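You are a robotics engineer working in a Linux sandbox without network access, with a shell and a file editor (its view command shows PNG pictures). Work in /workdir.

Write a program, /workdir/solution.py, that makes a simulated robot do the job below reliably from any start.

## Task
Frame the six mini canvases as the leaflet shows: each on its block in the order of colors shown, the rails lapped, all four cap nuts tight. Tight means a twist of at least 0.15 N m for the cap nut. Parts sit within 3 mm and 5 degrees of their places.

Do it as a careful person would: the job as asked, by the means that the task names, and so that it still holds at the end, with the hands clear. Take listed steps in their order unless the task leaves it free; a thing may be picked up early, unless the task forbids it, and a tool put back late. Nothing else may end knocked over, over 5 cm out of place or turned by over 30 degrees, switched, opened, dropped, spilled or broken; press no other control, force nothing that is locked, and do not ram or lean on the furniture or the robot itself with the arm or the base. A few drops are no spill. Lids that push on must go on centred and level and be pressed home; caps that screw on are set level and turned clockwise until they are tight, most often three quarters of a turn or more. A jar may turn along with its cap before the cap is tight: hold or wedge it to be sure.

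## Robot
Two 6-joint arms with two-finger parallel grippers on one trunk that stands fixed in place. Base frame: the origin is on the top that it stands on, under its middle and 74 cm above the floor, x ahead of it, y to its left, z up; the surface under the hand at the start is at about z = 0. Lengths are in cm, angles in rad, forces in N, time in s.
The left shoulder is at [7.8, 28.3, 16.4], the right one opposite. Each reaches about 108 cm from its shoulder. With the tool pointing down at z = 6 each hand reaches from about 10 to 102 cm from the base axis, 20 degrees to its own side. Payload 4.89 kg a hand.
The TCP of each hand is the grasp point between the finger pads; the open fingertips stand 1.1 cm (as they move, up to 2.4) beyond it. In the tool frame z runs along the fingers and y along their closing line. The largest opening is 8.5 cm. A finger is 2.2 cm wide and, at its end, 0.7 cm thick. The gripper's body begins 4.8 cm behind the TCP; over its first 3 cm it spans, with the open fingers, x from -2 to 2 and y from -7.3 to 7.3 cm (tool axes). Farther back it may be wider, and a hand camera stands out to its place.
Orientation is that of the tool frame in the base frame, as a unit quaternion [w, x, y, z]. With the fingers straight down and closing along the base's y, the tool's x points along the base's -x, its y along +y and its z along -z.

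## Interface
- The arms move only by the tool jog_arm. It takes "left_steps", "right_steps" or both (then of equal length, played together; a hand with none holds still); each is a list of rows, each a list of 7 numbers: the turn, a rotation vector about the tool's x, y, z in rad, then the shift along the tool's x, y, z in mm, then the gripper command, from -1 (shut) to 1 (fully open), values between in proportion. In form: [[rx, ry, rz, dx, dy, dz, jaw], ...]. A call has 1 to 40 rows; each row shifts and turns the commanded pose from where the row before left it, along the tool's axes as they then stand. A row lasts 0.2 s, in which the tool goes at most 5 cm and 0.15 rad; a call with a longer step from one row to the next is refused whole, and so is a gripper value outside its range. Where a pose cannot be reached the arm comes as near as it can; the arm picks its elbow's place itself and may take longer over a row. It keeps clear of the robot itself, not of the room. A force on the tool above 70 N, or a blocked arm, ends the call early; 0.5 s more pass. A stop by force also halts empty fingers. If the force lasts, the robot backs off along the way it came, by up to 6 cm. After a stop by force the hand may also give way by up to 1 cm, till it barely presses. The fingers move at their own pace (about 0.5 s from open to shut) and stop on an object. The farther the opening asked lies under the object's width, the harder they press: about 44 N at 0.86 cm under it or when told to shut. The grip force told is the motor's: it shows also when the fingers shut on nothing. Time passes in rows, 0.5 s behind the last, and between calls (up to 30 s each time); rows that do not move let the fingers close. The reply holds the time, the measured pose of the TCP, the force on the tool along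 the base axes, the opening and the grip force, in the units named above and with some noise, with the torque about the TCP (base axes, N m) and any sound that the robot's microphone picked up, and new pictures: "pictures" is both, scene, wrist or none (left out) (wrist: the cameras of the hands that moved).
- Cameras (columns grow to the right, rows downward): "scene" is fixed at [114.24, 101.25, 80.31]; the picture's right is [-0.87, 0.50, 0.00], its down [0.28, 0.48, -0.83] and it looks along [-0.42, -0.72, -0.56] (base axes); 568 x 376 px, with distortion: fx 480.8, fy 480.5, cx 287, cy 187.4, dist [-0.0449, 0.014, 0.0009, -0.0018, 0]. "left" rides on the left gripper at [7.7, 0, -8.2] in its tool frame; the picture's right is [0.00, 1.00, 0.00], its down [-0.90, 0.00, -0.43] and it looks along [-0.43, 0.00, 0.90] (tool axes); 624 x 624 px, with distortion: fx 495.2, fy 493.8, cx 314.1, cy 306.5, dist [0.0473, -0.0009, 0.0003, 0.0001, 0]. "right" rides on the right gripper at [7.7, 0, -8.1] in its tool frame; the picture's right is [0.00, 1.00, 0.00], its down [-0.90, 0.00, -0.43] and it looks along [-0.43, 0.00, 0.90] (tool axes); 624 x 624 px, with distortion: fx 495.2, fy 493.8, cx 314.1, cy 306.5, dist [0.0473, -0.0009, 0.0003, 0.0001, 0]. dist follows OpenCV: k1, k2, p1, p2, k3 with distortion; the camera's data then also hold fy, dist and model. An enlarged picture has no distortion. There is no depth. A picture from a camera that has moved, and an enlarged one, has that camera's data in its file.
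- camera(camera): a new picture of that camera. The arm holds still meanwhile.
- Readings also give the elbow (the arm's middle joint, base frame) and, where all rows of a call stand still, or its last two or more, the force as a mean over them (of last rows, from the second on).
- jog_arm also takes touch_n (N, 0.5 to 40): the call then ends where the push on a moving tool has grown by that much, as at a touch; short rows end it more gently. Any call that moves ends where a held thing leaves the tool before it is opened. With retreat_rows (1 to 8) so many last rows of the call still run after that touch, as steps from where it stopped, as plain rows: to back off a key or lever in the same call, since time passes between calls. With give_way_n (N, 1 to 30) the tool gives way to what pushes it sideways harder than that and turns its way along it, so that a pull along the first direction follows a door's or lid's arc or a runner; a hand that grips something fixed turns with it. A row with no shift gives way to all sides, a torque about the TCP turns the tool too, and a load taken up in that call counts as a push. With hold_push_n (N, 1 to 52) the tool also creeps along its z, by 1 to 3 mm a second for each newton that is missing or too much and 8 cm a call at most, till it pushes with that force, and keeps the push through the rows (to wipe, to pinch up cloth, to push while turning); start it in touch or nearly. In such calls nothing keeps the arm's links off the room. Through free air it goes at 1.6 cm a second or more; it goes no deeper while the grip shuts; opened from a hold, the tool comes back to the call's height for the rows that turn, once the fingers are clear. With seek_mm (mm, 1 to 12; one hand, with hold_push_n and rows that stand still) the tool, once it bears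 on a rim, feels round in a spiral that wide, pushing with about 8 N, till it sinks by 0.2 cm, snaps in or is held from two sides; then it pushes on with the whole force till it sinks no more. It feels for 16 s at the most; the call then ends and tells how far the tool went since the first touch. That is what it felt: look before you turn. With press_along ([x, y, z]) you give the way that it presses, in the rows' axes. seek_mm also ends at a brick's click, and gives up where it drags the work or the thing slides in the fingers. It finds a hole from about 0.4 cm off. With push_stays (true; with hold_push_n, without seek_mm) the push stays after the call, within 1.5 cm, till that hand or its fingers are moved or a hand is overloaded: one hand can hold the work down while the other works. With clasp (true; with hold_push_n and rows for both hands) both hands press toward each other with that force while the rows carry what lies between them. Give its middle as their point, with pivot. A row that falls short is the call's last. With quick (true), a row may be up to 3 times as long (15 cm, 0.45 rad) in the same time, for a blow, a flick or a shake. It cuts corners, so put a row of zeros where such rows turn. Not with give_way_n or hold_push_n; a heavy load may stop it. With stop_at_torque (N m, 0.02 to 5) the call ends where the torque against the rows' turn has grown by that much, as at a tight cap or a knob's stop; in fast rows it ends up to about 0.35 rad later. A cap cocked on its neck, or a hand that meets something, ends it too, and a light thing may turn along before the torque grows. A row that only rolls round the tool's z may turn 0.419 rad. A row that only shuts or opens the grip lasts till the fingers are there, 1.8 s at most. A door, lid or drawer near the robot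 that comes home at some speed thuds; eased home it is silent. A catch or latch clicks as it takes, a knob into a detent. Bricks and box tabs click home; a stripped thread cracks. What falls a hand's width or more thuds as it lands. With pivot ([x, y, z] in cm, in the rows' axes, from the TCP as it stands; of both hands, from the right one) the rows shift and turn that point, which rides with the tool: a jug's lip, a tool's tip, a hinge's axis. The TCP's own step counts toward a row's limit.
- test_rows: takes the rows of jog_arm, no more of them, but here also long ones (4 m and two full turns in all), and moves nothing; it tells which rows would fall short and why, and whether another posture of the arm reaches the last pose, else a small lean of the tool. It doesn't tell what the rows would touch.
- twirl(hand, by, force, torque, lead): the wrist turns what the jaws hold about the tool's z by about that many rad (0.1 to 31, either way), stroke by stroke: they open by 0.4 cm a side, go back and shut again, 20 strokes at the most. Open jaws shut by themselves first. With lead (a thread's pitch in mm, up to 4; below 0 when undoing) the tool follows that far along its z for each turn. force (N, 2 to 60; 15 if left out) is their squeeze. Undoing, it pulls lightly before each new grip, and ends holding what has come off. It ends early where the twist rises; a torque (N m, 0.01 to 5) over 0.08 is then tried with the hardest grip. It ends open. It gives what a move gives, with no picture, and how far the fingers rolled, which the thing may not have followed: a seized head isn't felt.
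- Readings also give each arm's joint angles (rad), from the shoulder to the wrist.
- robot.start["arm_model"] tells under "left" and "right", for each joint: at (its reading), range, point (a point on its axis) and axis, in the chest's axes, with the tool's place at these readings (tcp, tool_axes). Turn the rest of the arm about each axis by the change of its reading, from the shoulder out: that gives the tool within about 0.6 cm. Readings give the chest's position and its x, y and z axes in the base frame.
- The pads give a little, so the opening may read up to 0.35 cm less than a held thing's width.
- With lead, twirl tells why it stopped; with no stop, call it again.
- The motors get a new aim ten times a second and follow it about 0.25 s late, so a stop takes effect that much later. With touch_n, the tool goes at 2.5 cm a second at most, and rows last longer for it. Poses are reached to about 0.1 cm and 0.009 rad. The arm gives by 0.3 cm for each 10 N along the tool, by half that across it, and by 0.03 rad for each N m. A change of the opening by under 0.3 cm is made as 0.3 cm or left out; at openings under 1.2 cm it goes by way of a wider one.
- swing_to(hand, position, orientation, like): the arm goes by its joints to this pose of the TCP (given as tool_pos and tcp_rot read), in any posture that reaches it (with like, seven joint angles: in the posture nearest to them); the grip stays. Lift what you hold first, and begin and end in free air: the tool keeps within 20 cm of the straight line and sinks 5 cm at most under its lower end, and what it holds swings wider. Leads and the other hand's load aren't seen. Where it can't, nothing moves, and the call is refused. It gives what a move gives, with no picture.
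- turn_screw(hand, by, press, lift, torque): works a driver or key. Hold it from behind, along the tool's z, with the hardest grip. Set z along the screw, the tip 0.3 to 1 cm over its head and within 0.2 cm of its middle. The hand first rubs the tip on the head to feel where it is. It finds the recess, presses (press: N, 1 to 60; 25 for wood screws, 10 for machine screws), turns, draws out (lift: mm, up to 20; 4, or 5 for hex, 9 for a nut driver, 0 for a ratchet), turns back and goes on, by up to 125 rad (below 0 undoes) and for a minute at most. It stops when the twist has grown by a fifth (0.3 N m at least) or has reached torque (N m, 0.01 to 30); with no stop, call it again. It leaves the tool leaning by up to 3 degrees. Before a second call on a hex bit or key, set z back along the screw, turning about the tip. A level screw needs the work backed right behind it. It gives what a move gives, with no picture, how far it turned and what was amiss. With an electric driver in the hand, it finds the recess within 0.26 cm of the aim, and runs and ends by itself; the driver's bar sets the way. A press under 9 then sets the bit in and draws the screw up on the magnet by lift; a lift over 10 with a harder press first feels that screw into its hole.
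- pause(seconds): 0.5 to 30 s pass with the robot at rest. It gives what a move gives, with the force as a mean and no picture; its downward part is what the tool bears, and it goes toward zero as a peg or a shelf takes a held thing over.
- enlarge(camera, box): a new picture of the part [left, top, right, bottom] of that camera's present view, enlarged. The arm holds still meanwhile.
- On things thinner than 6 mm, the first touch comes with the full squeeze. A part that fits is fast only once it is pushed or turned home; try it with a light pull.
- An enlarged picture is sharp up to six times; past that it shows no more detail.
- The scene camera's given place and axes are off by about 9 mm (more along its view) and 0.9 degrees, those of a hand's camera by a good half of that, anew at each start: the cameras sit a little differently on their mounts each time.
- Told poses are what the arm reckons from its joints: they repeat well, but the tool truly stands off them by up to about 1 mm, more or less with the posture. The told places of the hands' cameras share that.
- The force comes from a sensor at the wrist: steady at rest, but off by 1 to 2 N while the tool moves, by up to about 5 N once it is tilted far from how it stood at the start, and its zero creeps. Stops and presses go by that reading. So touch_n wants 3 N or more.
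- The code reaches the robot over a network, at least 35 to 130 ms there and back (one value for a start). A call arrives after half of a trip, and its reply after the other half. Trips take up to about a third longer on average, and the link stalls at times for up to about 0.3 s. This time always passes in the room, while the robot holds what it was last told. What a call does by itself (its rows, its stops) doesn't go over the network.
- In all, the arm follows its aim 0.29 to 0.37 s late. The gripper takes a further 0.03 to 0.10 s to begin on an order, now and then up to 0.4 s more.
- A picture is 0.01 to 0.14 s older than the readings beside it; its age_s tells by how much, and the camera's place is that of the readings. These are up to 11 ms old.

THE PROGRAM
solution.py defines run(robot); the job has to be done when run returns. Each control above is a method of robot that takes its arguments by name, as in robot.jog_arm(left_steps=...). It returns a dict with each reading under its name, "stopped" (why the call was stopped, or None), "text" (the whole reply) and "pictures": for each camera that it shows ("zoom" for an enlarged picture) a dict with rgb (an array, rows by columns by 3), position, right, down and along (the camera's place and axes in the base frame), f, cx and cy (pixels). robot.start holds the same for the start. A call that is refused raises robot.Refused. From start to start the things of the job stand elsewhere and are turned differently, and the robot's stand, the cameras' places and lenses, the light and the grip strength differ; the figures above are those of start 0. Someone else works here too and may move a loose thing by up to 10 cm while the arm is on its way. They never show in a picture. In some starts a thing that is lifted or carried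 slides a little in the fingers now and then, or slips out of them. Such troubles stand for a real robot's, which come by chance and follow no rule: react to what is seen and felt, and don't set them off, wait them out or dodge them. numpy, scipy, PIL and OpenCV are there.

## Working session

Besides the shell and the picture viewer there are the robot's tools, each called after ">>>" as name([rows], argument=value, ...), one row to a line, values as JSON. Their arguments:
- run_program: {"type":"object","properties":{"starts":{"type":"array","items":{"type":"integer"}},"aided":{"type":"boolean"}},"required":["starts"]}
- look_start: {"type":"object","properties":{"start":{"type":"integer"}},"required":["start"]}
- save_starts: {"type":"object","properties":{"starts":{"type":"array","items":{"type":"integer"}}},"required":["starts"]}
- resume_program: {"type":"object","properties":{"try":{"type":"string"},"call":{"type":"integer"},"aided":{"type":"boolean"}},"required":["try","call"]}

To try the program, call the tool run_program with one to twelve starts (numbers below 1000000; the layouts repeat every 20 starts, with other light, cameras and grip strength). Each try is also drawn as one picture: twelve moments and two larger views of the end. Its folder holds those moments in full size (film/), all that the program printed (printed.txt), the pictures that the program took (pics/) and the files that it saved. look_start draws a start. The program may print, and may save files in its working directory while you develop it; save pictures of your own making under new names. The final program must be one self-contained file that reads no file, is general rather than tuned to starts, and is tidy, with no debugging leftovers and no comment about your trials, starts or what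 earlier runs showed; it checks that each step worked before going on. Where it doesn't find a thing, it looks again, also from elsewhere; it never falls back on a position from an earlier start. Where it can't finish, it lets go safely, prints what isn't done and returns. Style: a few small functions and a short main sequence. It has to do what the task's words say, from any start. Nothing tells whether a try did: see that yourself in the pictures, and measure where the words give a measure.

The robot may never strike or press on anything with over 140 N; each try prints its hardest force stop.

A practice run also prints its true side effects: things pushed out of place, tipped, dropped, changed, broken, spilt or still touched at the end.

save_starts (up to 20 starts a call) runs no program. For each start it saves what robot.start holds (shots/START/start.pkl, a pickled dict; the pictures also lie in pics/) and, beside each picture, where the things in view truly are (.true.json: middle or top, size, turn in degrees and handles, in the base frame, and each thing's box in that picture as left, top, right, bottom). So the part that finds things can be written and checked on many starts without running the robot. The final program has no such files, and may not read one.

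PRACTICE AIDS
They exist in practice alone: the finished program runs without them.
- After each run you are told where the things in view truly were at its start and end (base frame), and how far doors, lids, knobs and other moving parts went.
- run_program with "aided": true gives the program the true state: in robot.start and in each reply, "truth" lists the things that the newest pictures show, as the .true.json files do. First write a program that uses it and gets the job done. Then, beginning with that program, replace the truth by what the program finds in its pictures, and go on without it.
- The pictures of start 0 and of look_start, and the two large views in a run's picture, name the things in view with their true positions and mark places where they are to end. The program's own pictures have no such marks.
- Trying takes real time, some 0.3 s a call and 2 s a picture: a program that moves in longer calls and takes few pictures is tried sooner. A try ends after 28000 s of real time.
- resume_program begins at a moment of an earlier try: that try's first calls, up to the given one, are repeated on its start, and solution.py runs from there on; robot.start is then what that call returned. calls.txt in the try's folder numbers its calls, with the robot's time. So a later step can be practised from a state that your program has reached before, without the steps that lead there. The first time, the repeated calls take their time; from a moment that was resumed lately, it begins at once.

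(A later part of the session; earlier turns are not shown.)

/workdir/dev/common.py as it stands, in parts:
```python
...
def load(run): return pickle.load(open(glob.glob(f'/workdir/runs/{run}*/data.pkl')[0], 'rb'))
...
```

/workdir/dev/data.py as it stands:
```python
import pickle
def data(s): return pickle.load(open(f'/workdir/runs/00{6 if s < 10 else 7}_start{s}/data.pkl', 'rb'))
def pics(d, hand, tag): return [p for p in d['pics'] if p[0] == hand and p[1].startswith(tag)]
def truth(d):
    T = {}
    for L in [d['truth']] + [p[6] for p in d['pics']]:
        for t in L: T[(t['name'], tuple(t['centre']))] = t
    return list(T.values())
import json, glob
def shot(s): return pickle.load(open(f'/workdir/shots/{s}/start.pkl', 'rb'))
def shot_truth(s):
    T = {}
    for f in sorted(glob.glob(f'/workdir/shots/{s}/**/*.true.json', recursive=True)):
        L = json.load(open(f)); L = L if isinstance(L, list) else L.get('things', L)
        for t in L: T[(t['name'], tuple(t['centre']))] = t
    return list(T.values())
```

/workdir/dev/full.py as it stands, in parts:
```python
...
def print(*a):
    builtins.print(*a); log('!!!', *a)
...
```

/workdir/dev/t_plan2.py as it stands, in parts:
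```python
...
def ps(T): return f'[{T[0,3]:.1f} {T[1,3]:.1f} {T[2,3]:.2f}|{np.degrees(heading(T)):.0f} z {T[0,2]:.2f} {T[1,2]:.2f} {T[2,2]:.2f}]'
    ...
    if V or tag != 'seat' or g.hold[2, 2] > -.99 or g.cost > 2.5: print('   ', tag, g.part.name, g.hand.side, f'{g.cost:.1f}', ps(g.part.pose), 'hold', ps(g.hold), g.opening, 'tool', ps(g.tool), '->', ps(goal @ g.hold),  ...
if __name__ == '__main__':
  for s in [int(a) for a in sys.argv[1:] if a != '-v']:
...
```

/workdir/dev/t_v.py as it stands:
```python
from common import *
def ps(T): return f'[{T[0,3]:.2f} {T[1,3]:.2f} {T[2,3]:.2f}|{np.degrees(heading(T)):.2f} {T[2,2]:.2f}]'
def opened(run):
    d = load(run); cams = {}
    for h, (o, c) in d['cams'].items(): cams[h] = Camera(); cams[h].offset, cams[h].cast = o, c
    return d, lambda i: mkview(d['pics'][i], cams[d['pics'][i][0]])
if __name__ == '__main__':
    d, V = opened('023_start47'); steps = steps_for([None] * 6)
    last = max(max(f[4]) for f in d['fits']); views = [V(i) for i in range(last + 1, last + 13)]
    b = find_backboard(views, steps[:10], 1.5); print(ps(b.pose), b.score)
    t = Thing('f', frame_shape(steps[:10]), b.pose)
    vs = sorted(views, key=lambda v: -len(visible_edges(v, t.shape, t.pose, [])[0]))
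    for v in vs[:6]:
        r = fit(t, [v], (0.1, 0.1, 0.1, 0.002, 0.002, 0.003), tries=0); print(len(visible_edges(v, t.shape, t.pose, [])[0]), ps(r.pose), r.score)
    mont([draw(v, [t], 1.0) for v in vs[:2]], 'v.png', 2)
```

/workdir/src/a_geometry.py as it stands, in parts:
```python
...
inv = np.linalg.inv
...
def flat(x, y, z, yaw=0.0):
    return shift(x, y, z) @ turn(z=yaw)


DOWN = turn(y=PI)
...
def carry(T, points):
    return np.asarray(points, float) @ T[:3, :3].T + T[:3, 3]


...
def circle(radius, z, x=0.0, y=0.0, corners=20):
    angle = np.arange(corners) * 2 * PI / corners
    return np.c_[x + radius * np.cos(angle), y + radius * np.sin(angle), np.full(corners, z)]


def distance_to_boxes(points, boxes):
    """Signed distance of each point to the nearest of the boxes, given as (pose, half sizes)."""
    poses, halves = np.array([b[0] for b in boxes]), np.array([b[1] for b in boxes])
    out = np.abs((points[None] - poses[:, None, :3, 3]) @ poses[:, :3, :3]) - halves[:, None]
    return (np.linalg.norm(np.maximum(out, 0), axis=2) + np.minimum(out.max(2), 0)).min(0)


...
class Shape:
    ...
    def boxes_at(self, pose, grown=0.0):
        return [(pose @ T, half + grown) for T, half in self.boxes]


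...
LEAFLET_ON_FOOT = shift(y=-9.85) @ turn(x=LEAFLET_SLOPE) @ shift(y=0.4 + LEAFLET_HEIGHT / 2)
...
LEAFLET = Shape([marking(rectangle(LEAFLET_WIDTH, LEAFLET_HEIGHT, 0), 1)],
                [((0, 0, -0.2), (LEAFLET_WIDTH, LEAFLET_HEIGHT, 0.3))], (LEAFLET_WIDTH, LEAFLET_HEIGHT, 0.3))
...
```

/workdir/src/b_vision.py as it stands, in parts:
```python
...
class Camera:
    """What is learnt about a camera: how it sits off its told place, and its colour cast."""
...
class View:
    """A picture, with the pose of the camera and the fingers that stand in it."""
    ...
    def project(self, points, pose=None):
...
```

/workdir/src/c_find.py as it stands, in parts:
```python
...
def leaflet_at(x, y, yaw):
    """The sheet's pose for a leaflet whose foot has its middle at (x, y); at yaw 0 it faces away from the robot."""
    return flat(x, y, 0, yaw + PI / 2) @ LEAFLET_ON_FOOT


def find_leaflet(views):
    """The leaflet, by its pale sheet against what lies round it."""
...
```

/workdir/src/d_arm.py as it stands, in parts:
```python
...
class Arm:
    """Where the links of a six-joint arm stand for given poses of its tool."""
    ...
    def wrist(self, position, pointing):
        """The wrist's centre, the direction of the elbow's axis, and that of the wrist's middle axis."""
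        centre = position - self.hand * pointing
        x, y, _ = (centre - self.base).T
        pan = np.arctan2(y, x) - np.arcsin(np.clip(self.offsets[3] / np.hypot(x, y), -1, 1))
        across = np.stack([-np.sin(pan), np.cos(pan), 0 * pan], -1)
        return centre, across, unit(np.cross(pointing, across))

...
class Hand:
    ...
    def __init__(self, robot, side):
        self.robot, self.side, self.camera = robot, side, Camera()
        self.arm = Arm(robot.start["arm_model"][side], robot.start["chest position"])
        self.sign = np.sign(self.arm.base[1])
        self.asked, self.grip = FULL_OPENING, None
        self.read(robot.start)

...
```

```bash
cd /workdir && cut -c1-330 runs/026_start57/log.txt; ls runs/026_start57/pics | tail -8
```

```text
home [23.45 -3.88 13.42 | 87.85 z 0.865 -0.033 0.50]
at [16.34 1.37 25.89 | 88.04 z 0.502 -0.014 -0.86] want [16.27 1.39 25.91 | 87.85 z 0.500 -0.019 -0.87] F [3.8, -0.3, 2.1] [0.03, 0.66, 0.05] w 8.53 j [1.276, -0.209, 0.0, 2.117, 2.091, 2.066, -0.377] None
     ["left joints allow a turn about the tool's z of: [2.618, -3.316]"]
shut [16.34 1.38 25.90 | 87.82 z 0.501 -0.019 -0.87] want  F [3.3, 0.7, 2.0] [-0.19, 0.45, 0.09] w 0.32 j [1.276, -0.211, 0.0, 2.119, 2.096, 2.065, -0.38] None
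     ["left joints allow a turn about the tool's z of: [2.618, -3.316]"]
up [16.30 1.38 26.35 | 87.79 z 0.496 -0.012 -0.87] want [16.27 1.39 26.51 | 87.85 z 0.500 -0.019 -0.87] F [3.8, 0.5, -1.9] [0.08, 0.67, 0.11] w 0.28 j [1.276, -0.213, 0.0, 2.105, 2.07, 2.063, -0.382] None
     ["left joints allow a turn about the tool's z of: [2.618, -3.316]"]
along [16.23 0.39 26.52 | 88.17 z 0.496 -0.020 -0.87] want [16.27 0.42 26.51 | 87.83 z 0.500 -0.019 -0.87] F [4.7, 1.4, -1.7] [-0.07, 0.71, 0.09] w 0.32 j [1.281, -0.192, 0.0, 2.084, 2.075, 2.059, -0.365] None
     ["left joints allow a turn about the tool's z of: [2.618, -3.316]"]
along [16.24 -0.48 26.50 | 88.26 z 0.505 -0.023 -0.86] want [16.27 -0.55 26.51 | 87.83 z 0.500 -0.019 -0.87] F [4.4, 2.3, -0.7] [-0.23, 0.62, 0.31] w 0.32 j [1.292, -0.169, 0.0, 2.068, 2.084, 2.068, -0.354] None
     ["left joints allow a turn about the tool's z of: [2.618, -3.316]"]
along [16.22 -1.62 26.58 | 88.11 z 0.500 -0.014 -0.87] want [16.27 -1.61 26.51 | 87.85 z 0.500 -0.019 -0.87] F [5.1, 2.0, -0.8] [-0.17, 0.63, 0.51] w 0.36 j [1.299, -0.136, 0.0, 2.037, 2.07, 2.068, -0.349] None
     ["left joints allow a turn about the tool's z of: [2.618, -3.316]"]
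down [16.24 -1.71 26.12 | 87.70 z 0.501 -0.022 -0.87] want  F [3.9, 0.3, 3.2] [-0.55, 0.44, 0.32] w 0.36 j [1.299, -0.133, 0.0, 2.049, 2.093, 2.068, -0.356] None
     ["left joints allow a turn about the tool's z of: [2.618, -3.316]"]
open [16.22 -1.69 26.05 | 86.84 z 0.501 -0.021 -0.87] want  F [3.6, 0.7, 1.3] [-0.1, 0.58, -0.03] w 8.53 j [1.3, -0.133, 0.0, 2.049, 2.091, 2.068, -0.372] None
     ["left joints allow a turn about the tool's z of: [2.618, -3.316]"]
leaflet [23.50 -6.81 13.42 | 90.05 z 0.866 0.001 0.50] goal [23.45 -6.88 13.42 | 87.85 z 0.865 -0.033 0.50]
at [16.12 -1.80 25.88 | 89.94 z 0.499 -0.004 -0.87] want [16.12 -1.82 25.91 | 90.05 z 0.500 0.000 -0.87] F [3.6, 0.0, 1.9] [-0.03, 0.62, 0.03] w 8.53 j [1.306, -0.12, 0.0, 2.037, 2.07, 2.072, -0.307] None
     ["left joints allow a turn about the tool's z of: [2.618, -3.316]"]
shut [16.13 -1.82 25.97 | 90.07 z 0.500 -0.005 -0.87] want  F [4.4, 0.4, 3.5] [-0.28, 0.43, 0.07] w 0.32 j [1.306, -0.122, 0.0, 2.035, 2.07, 2.073, -0.302] None
     ["left joints allow a turn about the tool's z of: [2.618, -3.316]"]
up [16.14 -1.78 26.33 | 90.16 z 0.492 0.001 -0.87] want [16.12 -1.82 26.51 | 90.05 z 0.500 0.000 -0.87] F [3.1, 0.5, -0.9] [-0.09, 0.53, 0.05] w 0.28 j [1.302, -0.124, 0.0, 2.023, 2.047, 2.066, -0.304] None
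     ["left joints allow a turn about the tool's z of: [2.618, -3.316]"]
along [16.16 -0.84 26.53 | 89.47 z 0.501 -0.001 -0.87] want [16.17 -0.75 26.51 | 89.28 z 0.500 -0.006 -0.87] F [3.8, 0.1, -1.4] [-0.19, 0.55, 0.22] w 0.32 j [1.299, -0.15, 0.0, 2.046, 2.051, 2.073, -0.323] None
     ["left joints allow a turn about the tool's z of: [2.618, -3.316]"]
along [16.19 0.38 26.48 | 88.78 z 0.497 -0.008 -0.87] want [16.22 0.32 26.51 | 88.55 z 0.500 -0.012 -0.87] F [4.6, 0.0, -1.2] [-0.07, 0.73, 0.21] w 0.32 j [1.286, -0.185, 0.0, 2.077, 2.059, 2.066, -0.349] None
     ["left joints allow a turn about the tool's z of: [2.618, -3.316]"]
along [16.27 1.39 26.54 | 87.46 z 0.498 -0.023 -0.87] want [16.27 1.39 26.51 | 87.85 z 0.500 -0.019 -0.87] F [3.8, 0.2, -1.5] [-0.04, 0.6, 0.18] w 0.32 j [1.276, -0.22, 0.0, 2.108, 2.079, 2.061, -0.386] None
     ["left joints allow a turn about the tool's z of: [2.618, -3.316]"]
down [16.28 1.37 26.06 | 87.69 z 0.501 -0.027 -0.87] want  F [3.3, 0.6, 0.8] [-0.15, 0.53, 0.27] w 0.32 j [1.274, -0.216, 0.0, 2.122, 2.101, 2.061, -0.384] None
     ["left joints allow a turn about the tool's z of: [2.618, -3.316]"]
open [16.27 1.37 26.05 | 87.17 z 0.504 -0.029 -0.86] want  F [3.3, 0.4, 1.9] [-0.07, 0.55, 0.0] w 8.53 j [1.278, -0.216, 0.0, 2.124, 2.103, 2.066, -0.389] None
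     ["left joints allow a turn about the tool's z of: [2.618, -3.316]"]
leaflet [23.33 -4.09 13.42 | 88.21 z 0.866 -0.027 0.50] goal [23.45 -3.88 13.42 | 87.85 z 0.865 -0.033 0.50]
083_right.json
083_right.png
097_scene.json
097_scene.png
098_left.json
098_left.png
107_right.json
107_right.png
```

```bash
cd /workdir && head -30 runs/026_start57/calls.txt | paste -sd' '; ls runs/026_start57/pics | head -4; ls runs/025_start57/pics | head -4; python3 - <<'E'
import cv2,glob,numpy as np
a=sorted(glob.glob('runs/026_start57/pics/*.png'));b=sorted(glob.glob('runs/025_start57/pics/*.png'))
ims=[cv2.resize(cv2.imread(f),(500,500)) for f in (a[0],b[0])]
ims2=[cv2.resize(cv2.imread(f),(500,500)) for f in ('runs/026_start57/pics/097_scene.png','runs/026_start57/pics/098_left.png')]
cv2.imwrite('pics/v.png',np.vstack([np.hstack(ims),np.hstack(ims2)]))
E
```

```text
1 0.8 s jog_arm 2 2.3 s jog_arm 3 7.3 s jog_arm 4 7.4 s camera 5 8.6 s jog_arm 6 13.9 s jog_arm 7 13.9 s camera 8 15.4 s jog_arm 9 15.4 s camera 10 17.1 s jog_arm 11 17.1 s camera 12 18.6 s jog_arm 13 18.6 s camera 14 20.1 s jog_arm 15 20.1 s camera 16 21.5 s jog_arm 17 21.6 s camera 18 22.4 s jog_arm 19 23.3 s jog_arm 20 26.5 s jog_arm 21 29.4 s jog_arm 22 29.4 s camera 23 30.8 s jog_arm 24 30.9 s camera 25 32.5 s jog_arm 26 32.6 s camera 27 34.1 s jog_arm 28 34.2 s camera 29 35.6 s jog_arm 30 35.7 s camera
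000_left.json
000_left.png
000_right.json
000_right.png
000_left.json
000_left.png
000_right.json
000_right.png
```

View /workdir/pics/v.png

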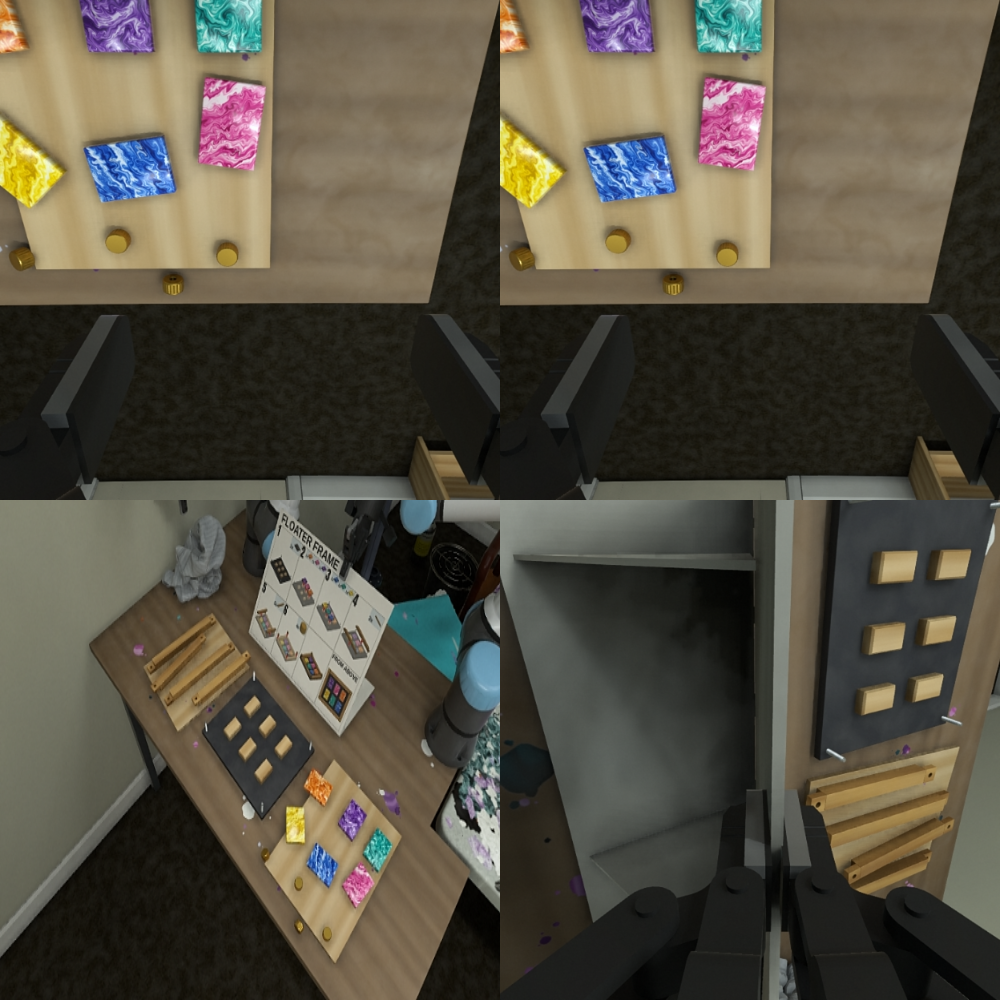

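```bash
cd /workdir && sed -n 1,8p runs/025_start57/log.txt | cut -c1-200; sed -n 30,70p runs/026_start57/calls.txt | paste -sd' '; ls runs/026_start57/pics | grep png | paste -sd' '
```

```text
find_leaflet () = <leaflet [21.40 -2.81 13.42 | 82.03 z 0.858 -0.120 0.50] 0.94>
find_backboard () = <backboard [50.35 -1.27 -0.00 | 87.62 z 0.000 -0.000 1.00] 0.49>
calibrate () = (<backboard [50.24 -0.78 0.00 | 87.67 z 0.000 0.000 1.00] 1.00> 0.18)
calibrate () = (<backboard [50.32 -0.75 0.00 | 87.65 z 0.000 0.000 1.00] 1.00> 0.17)
find_leaflet () = <leaflet [21.08 -3.44 13.42 | 82.04 z 0.858 -0.120 0.50] 0.97>
86s > survey ()
  find_parts () = (<short rail [54.41 -34.02 1.92 | 0.78 z 0.000 -0.000 1.00] 0.84> <long rail [49.42 -38.64 1.90 | 172.96 z -0.000 0.000 1.00] 0.86> <long rail [50.85 -27.14 1.91 | 172.96 z -0.000 0.
86s > install (<canvas on block 1 [7.00 4.20 2.57 | 90.00 z 0.000 0.000 1.00] 0.00>)
30 35.7 s camera 31 37.0 s jog_arm 32 37.0 s camera 33 46.4 s jog_arm 34 47.6 s jog_arm 35 50.4 s jog_arm 36 50.4 s camera 37 53.5 s jog_arm 38 53.5 s camera 39 54.8 s jog_arm 40 54.8 s camera 41 57.6 s jog_arm 42 57.7 s camera 43 60.9 s jog_arm 44 61.0 s camera 45 62.2 s jog_arm 46 62.3 s camera 47 67.0 s jog_arm 48 67.0 s camera 49 68.2 s jog_arm 50 69.1 s jog_arm 51 73.7 s jog_arm 52 77.4 s jog_arm 53 78.8 s jog_arm 54 80.9 s jog_arm 55 82.3 s jog_arm 56 83.3 s jog_arm 57 84.2 s jog_arm 58 85.0 s jog_arm 59 85.9 s jog_arm 60 85.9 s camera 61 86.0 s camera 62 87.0 s jog_arm 63 88.8 s jog_arm 64 90.1 s jog_arm 65 91.3 s jog_arm 66 92.2 s jog_arm 67 95.8 s jog_arm 68 100.5 s jog_arm 69 100.5 s camera 70 102.0 s jog_arm
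000_left.png 000_right.png 000_scene.png 005_right.png 009_right.png 011_right.png 013_right.png 015_right.png 018_right.png 020_right.png 026_left.png 028_left.png 031_left.png 033_left.png 035_left.png 037_left.png 042_right.png 045_right.png 047_right.png 049_right.png 052_right.png 054_right.png 057_right.png 072_scene.png 073_left.png 083_right.png 097_scene.png 098_left.png 107_right.png
```

```bash
cd /workdir && cat runs/026_start57/pics/005_right.json | head -c 600; echo; cat > dev/t_v2.py <<'E'
from common import *
from t_v import ps
import json
def fileview(path, cam=None):
    j = json.load(open(path.replace('.png', '.json')))
    j['rgb'] = cv2.imread(path)[..., ::-1]
    return View(j, cam or Camera())
if __name__ == '__main__':
    for n in ('005', '057', '083', '107'):
        v = fileview(f'/workdir/runs/026_start57/pics/{n}_right.png'); l = find_leaflet([v]); print(n, ps(l.pose), l.score)
E
cd dev && python3 t_v2.py; sed -n 1,60p t_plan2.py
```

```text
{"position": [55.5, -21.4, 45.47], "right": [-0.598, -0.8015, -0.004], "down": [-0.5017, 0.3704, 0.7817], "along": [-0.625, 0.4695, -0.6237], "f": 495.2, "cx": 314.1, "cy": 306.5, "fy": 493.8, "dist": [0.0473, -0.0009, 0.0003, 0.0001, 0], "model": "radial", "age_s": 0.041}
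005 [21.40 -2.81 13.42|82.01 0.50] 0.9071899320155679
057 [23.71 -3.24 13.42|87.82 0.50] 0.9483192890218578
083 [23.79 -6.40 13.42|89.68 0.50] 0.9526387177407744
107 [23.58 -3.45 13.42|88.18 0.50] 0.9442690085656571
from survey import *
import common, copy
def ps(T): return f'[{T[0,3]:.1f} {T[1,3]:.1f} {T[2,3]:.2f}|{np.degrees(heading(T)):.0f} z {T[0,2]:.2f} {T[1,2]:.2f} {T[2,2]:.2f}]'
def found(s):
    f = f'/tmp/found{s}.pkl'; o = survey(s); S = [CANVAS, LONG_RAIL, SHORT_RAIL, NUT]
    if not os.path.exists(f):
        parts = find_parts(o.zone, riding(o.board.pose, steps_for([None] * 6)), [o.board])
        pickle.dump([(S.index(p.shape), p.pose, p.score, p.colour) for p in parts], open(f, 'wb'))
    return o, [Thing(NAMES[S[k]], S[k], *r) for k, *r in pickle.load(open(f, 'rb'))]
def ml(bench, goal):
    hand, hold = bench.left, leaflet_hold(bench, goal)
    print('    LEAFLET', ps(bench.leaflet.pose @ inv(LEAFLET_ON_FOOT)), '->', ps(goal @ inv(LEAFLET_ON_FOOT)), hold[0, 3], (bench.leaflet.pose @ hold)[1, 3].round(1), (goal @ hold)[1, 3].round(1)); bench.leaflet = bench.leaflet.at(goal)
common.move_leaflet = ml
V = '-v' in sys.argv
def show(tag, g, goal):
    if V or tag != 'seat' or g.hold[2, 2] > -.99 or g.cost > 2.5: print('   ', tag, g.part.name, g.hand.side, f'{g.cost:.1f}', ps(g.part.pose), 'hold', ps(g.hold), g.opening, 'tool', ps(g.tool), '->', ps(goal @ g.hold), ps(goal) if tag != 'seat' else '')
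if __name__ == '__main__':
  for s in [int(a) for a in sys.argv[1:] if a != '-v']:
    class Rb: start = shot(s - 20)
    b = Bench(Rb); o, b.loose = found(s); b.homes = list(b.loose); b.board, b.leaflet, b.leaflet_home = o.board, o.leaflet, o.leaflet.pose
    b.to_do = steps_for(read_plan(o.leaflet, o.leaf)); T = true_parts(o.truth); print(s); t0 = time.time(); names = []; hands = ''
    while b.to_do:
        step = b.to_do[0]; seat = b.board.pose @ step.pose; parts = parts_for(b, step)
        try: move = prepare_move(b, parts, lambda g: seat_goals(g, seat))
        except Setback as e: print('    SETBACK', step.name, e); b.to_do.pop(0); continue
        if move:
            g, goal = move; show('seat', g, goal); b.loose.remove(g.part); b.to_do.remove(step); b.seated.append(step); hands += g.hand.side[0]
            if step.shape is CANVAS: names.append(min(T, key=lambda t: gap(t.pose, g.part.pose)).name + f'{np.degrees(np.arctan2(*g.part.colour[:2])):.0f}')
        else:
            part = parts[0]; spots = free_spots(part, b.homes, b.others(part))
            move = prepare_move(b, [part], lambda g: resting_goals(g, spots))
            if not move: print('    STUCK', step.name, len(spots)); break
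            g, goal = move; show('stage', g, goal); b.loose.remove(part)
            b.loose.append(part.at(flat(*goal[:2, 3], carry(goal, part.shape.points)[:, 2].min() + part.shape.size[2] / 2, heading(goal))))
    print('   ', hands, *names, f'{time.time() - t0:.0f}s')
```

View /workdir/runs/026_start57/film.png

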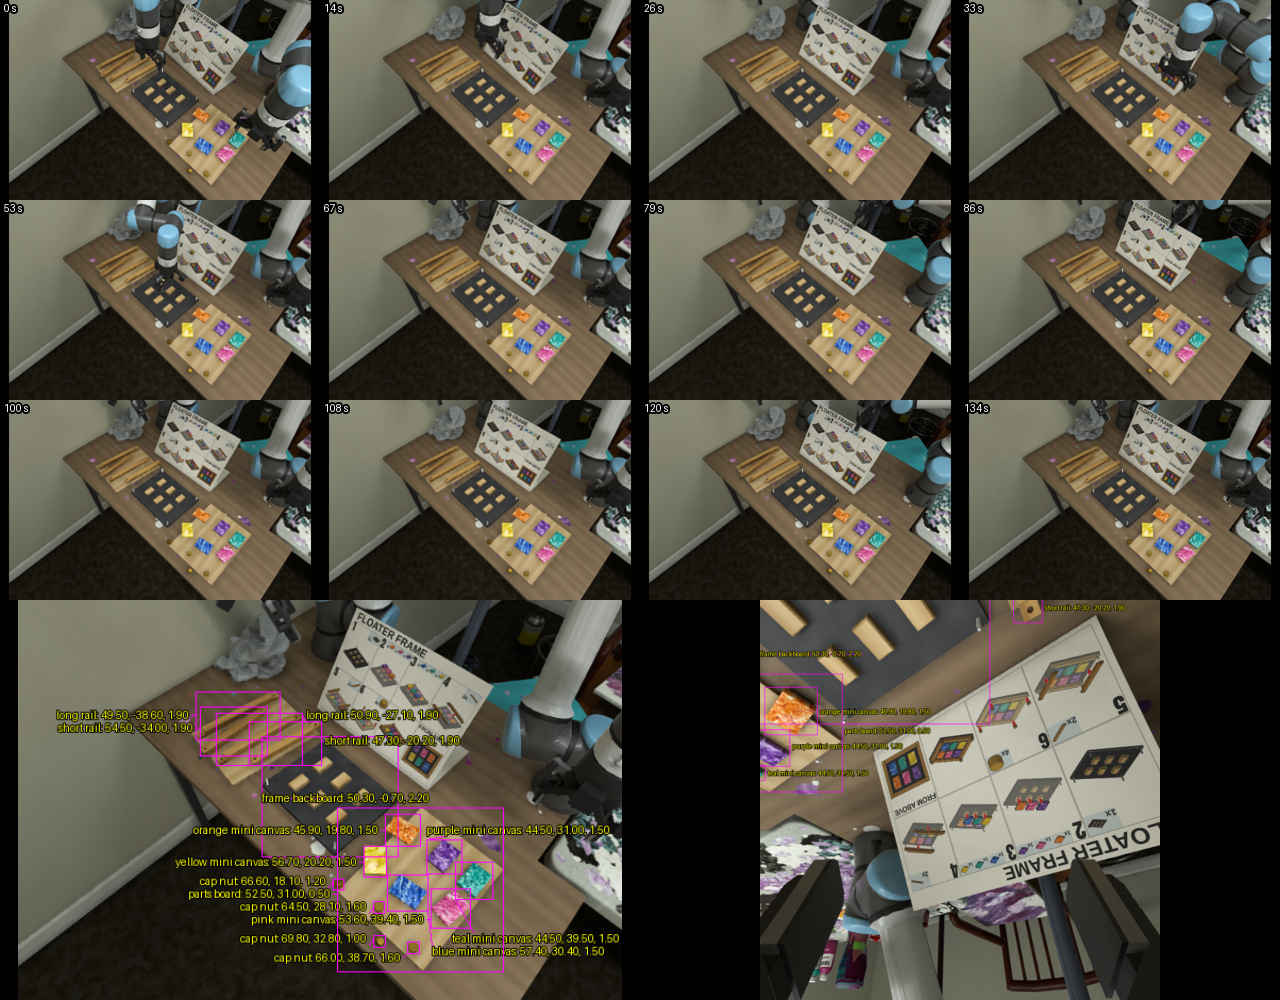

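```bash
cd /workdir/dev && cat > t_v3.py <<'E'
from common import *
from t_v import ps
from t_v2 import fileview
st = shot(17)
arm = Arm(st['arm_model']['right'], st['chest position'])
print(arm.base, arm.offsets, arm.upper, arm.fore, arm.hand, arm.link)
print(Arm(st['arm_model']['left'], st['chest position']).offsets)
tool = flat(42, -44, 32) @ DOWN
c, across, _ = arm.wrist(tool[:3, 3], tool[:3, 2]); print(across)
def L(x, y, yaw):
    T = leaflet_at(0, 0, np.radians(yaw - 90)); T[:2, 3] = x, y; return T
data = [(21.34,-1.28,85.2),(23.45,-3.88,87.85),(22.28,-4.05,92.0),(22.76,-5.38,94.06),(21.47,-4.92,92.77),(26.05,-10.71,82.6),(23.5,-6.81,90.05),(20.89,-0.92,83.18),(22.58,-3.22,89.44),(22.76,-5.92,95.91),(26.11,-4.35,78.18),(22.29,-.33,84)]
for d in (13.8, 15.8, 17.8):
    p = arm.base + np.sign(arm.offsets[0]) * d * across
    print(d, p, np.array([distance_to_boxes(p[None], LEAFLET.boxes_at(L(*q)))[0] for q in data]))
v = fileview('/workdir/runs/026_start57/pics/098_left.png'); v2 = fileview('/workdir/runs/026_start57/pics/073_left.png')
im = []
for view, q in ((v, (23.33,-4.09,88.2)), (v2, (23.5,-6.81,90.05))):
    foot = L(*q) @ inv(LEAFLET_ON_FOOT); img = np.clip(view.image * 1.4, 0, 255).astype(np.uint8)[..., ::-1].copy()
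    for x in range(-20, 21, 2):
        for y in (-8, -4, 0, 4, 8, 10):
            u = view.project(carry(foot, [x, y, 0.4])).astype(int); cv2.circle(img, tuple(u.tolist()), 1, (0, 255, 0), -1)
            if y == 10: cv2.putText(img, str(x), tuple(u.tolist()), 0, .4, (0, 0, 255), 1)
    im.append(img)
cv2.imwrite('/workdir/pics/v.png', np.hstack(im))
E
python3 t_v3.py
```

```text
[  5.99 -41.99  16.41] [13.801  0.697  0.697 13.394] 42.49893142354971 39.20245908485233 24.201891999999997 10.000594735122556
[-13.799  -0.698  -0.703 -13.399]
[ 0.423  0.906 -0.   ]
13.8 [ 11.821 -29.482  16.41 ] [ 9.008  8.933  8.948  9.363  8.132  8.283  8.453  8.961  9.021  9.769  8.738 10.156]
15.8 [ 12.666 -27.67   16.41 ] [7.084 7.43  7.541 8.259 6.848 7.759 7.555 6.991 7.435 8.791 7.092 8.219]
17.8 [ 13.511 -25.857  16.41 ] [5.196 6.189 6.424 7.402 5.917 7.236 6.822 5.025 6.069 7.902 5.669 6.305]
```

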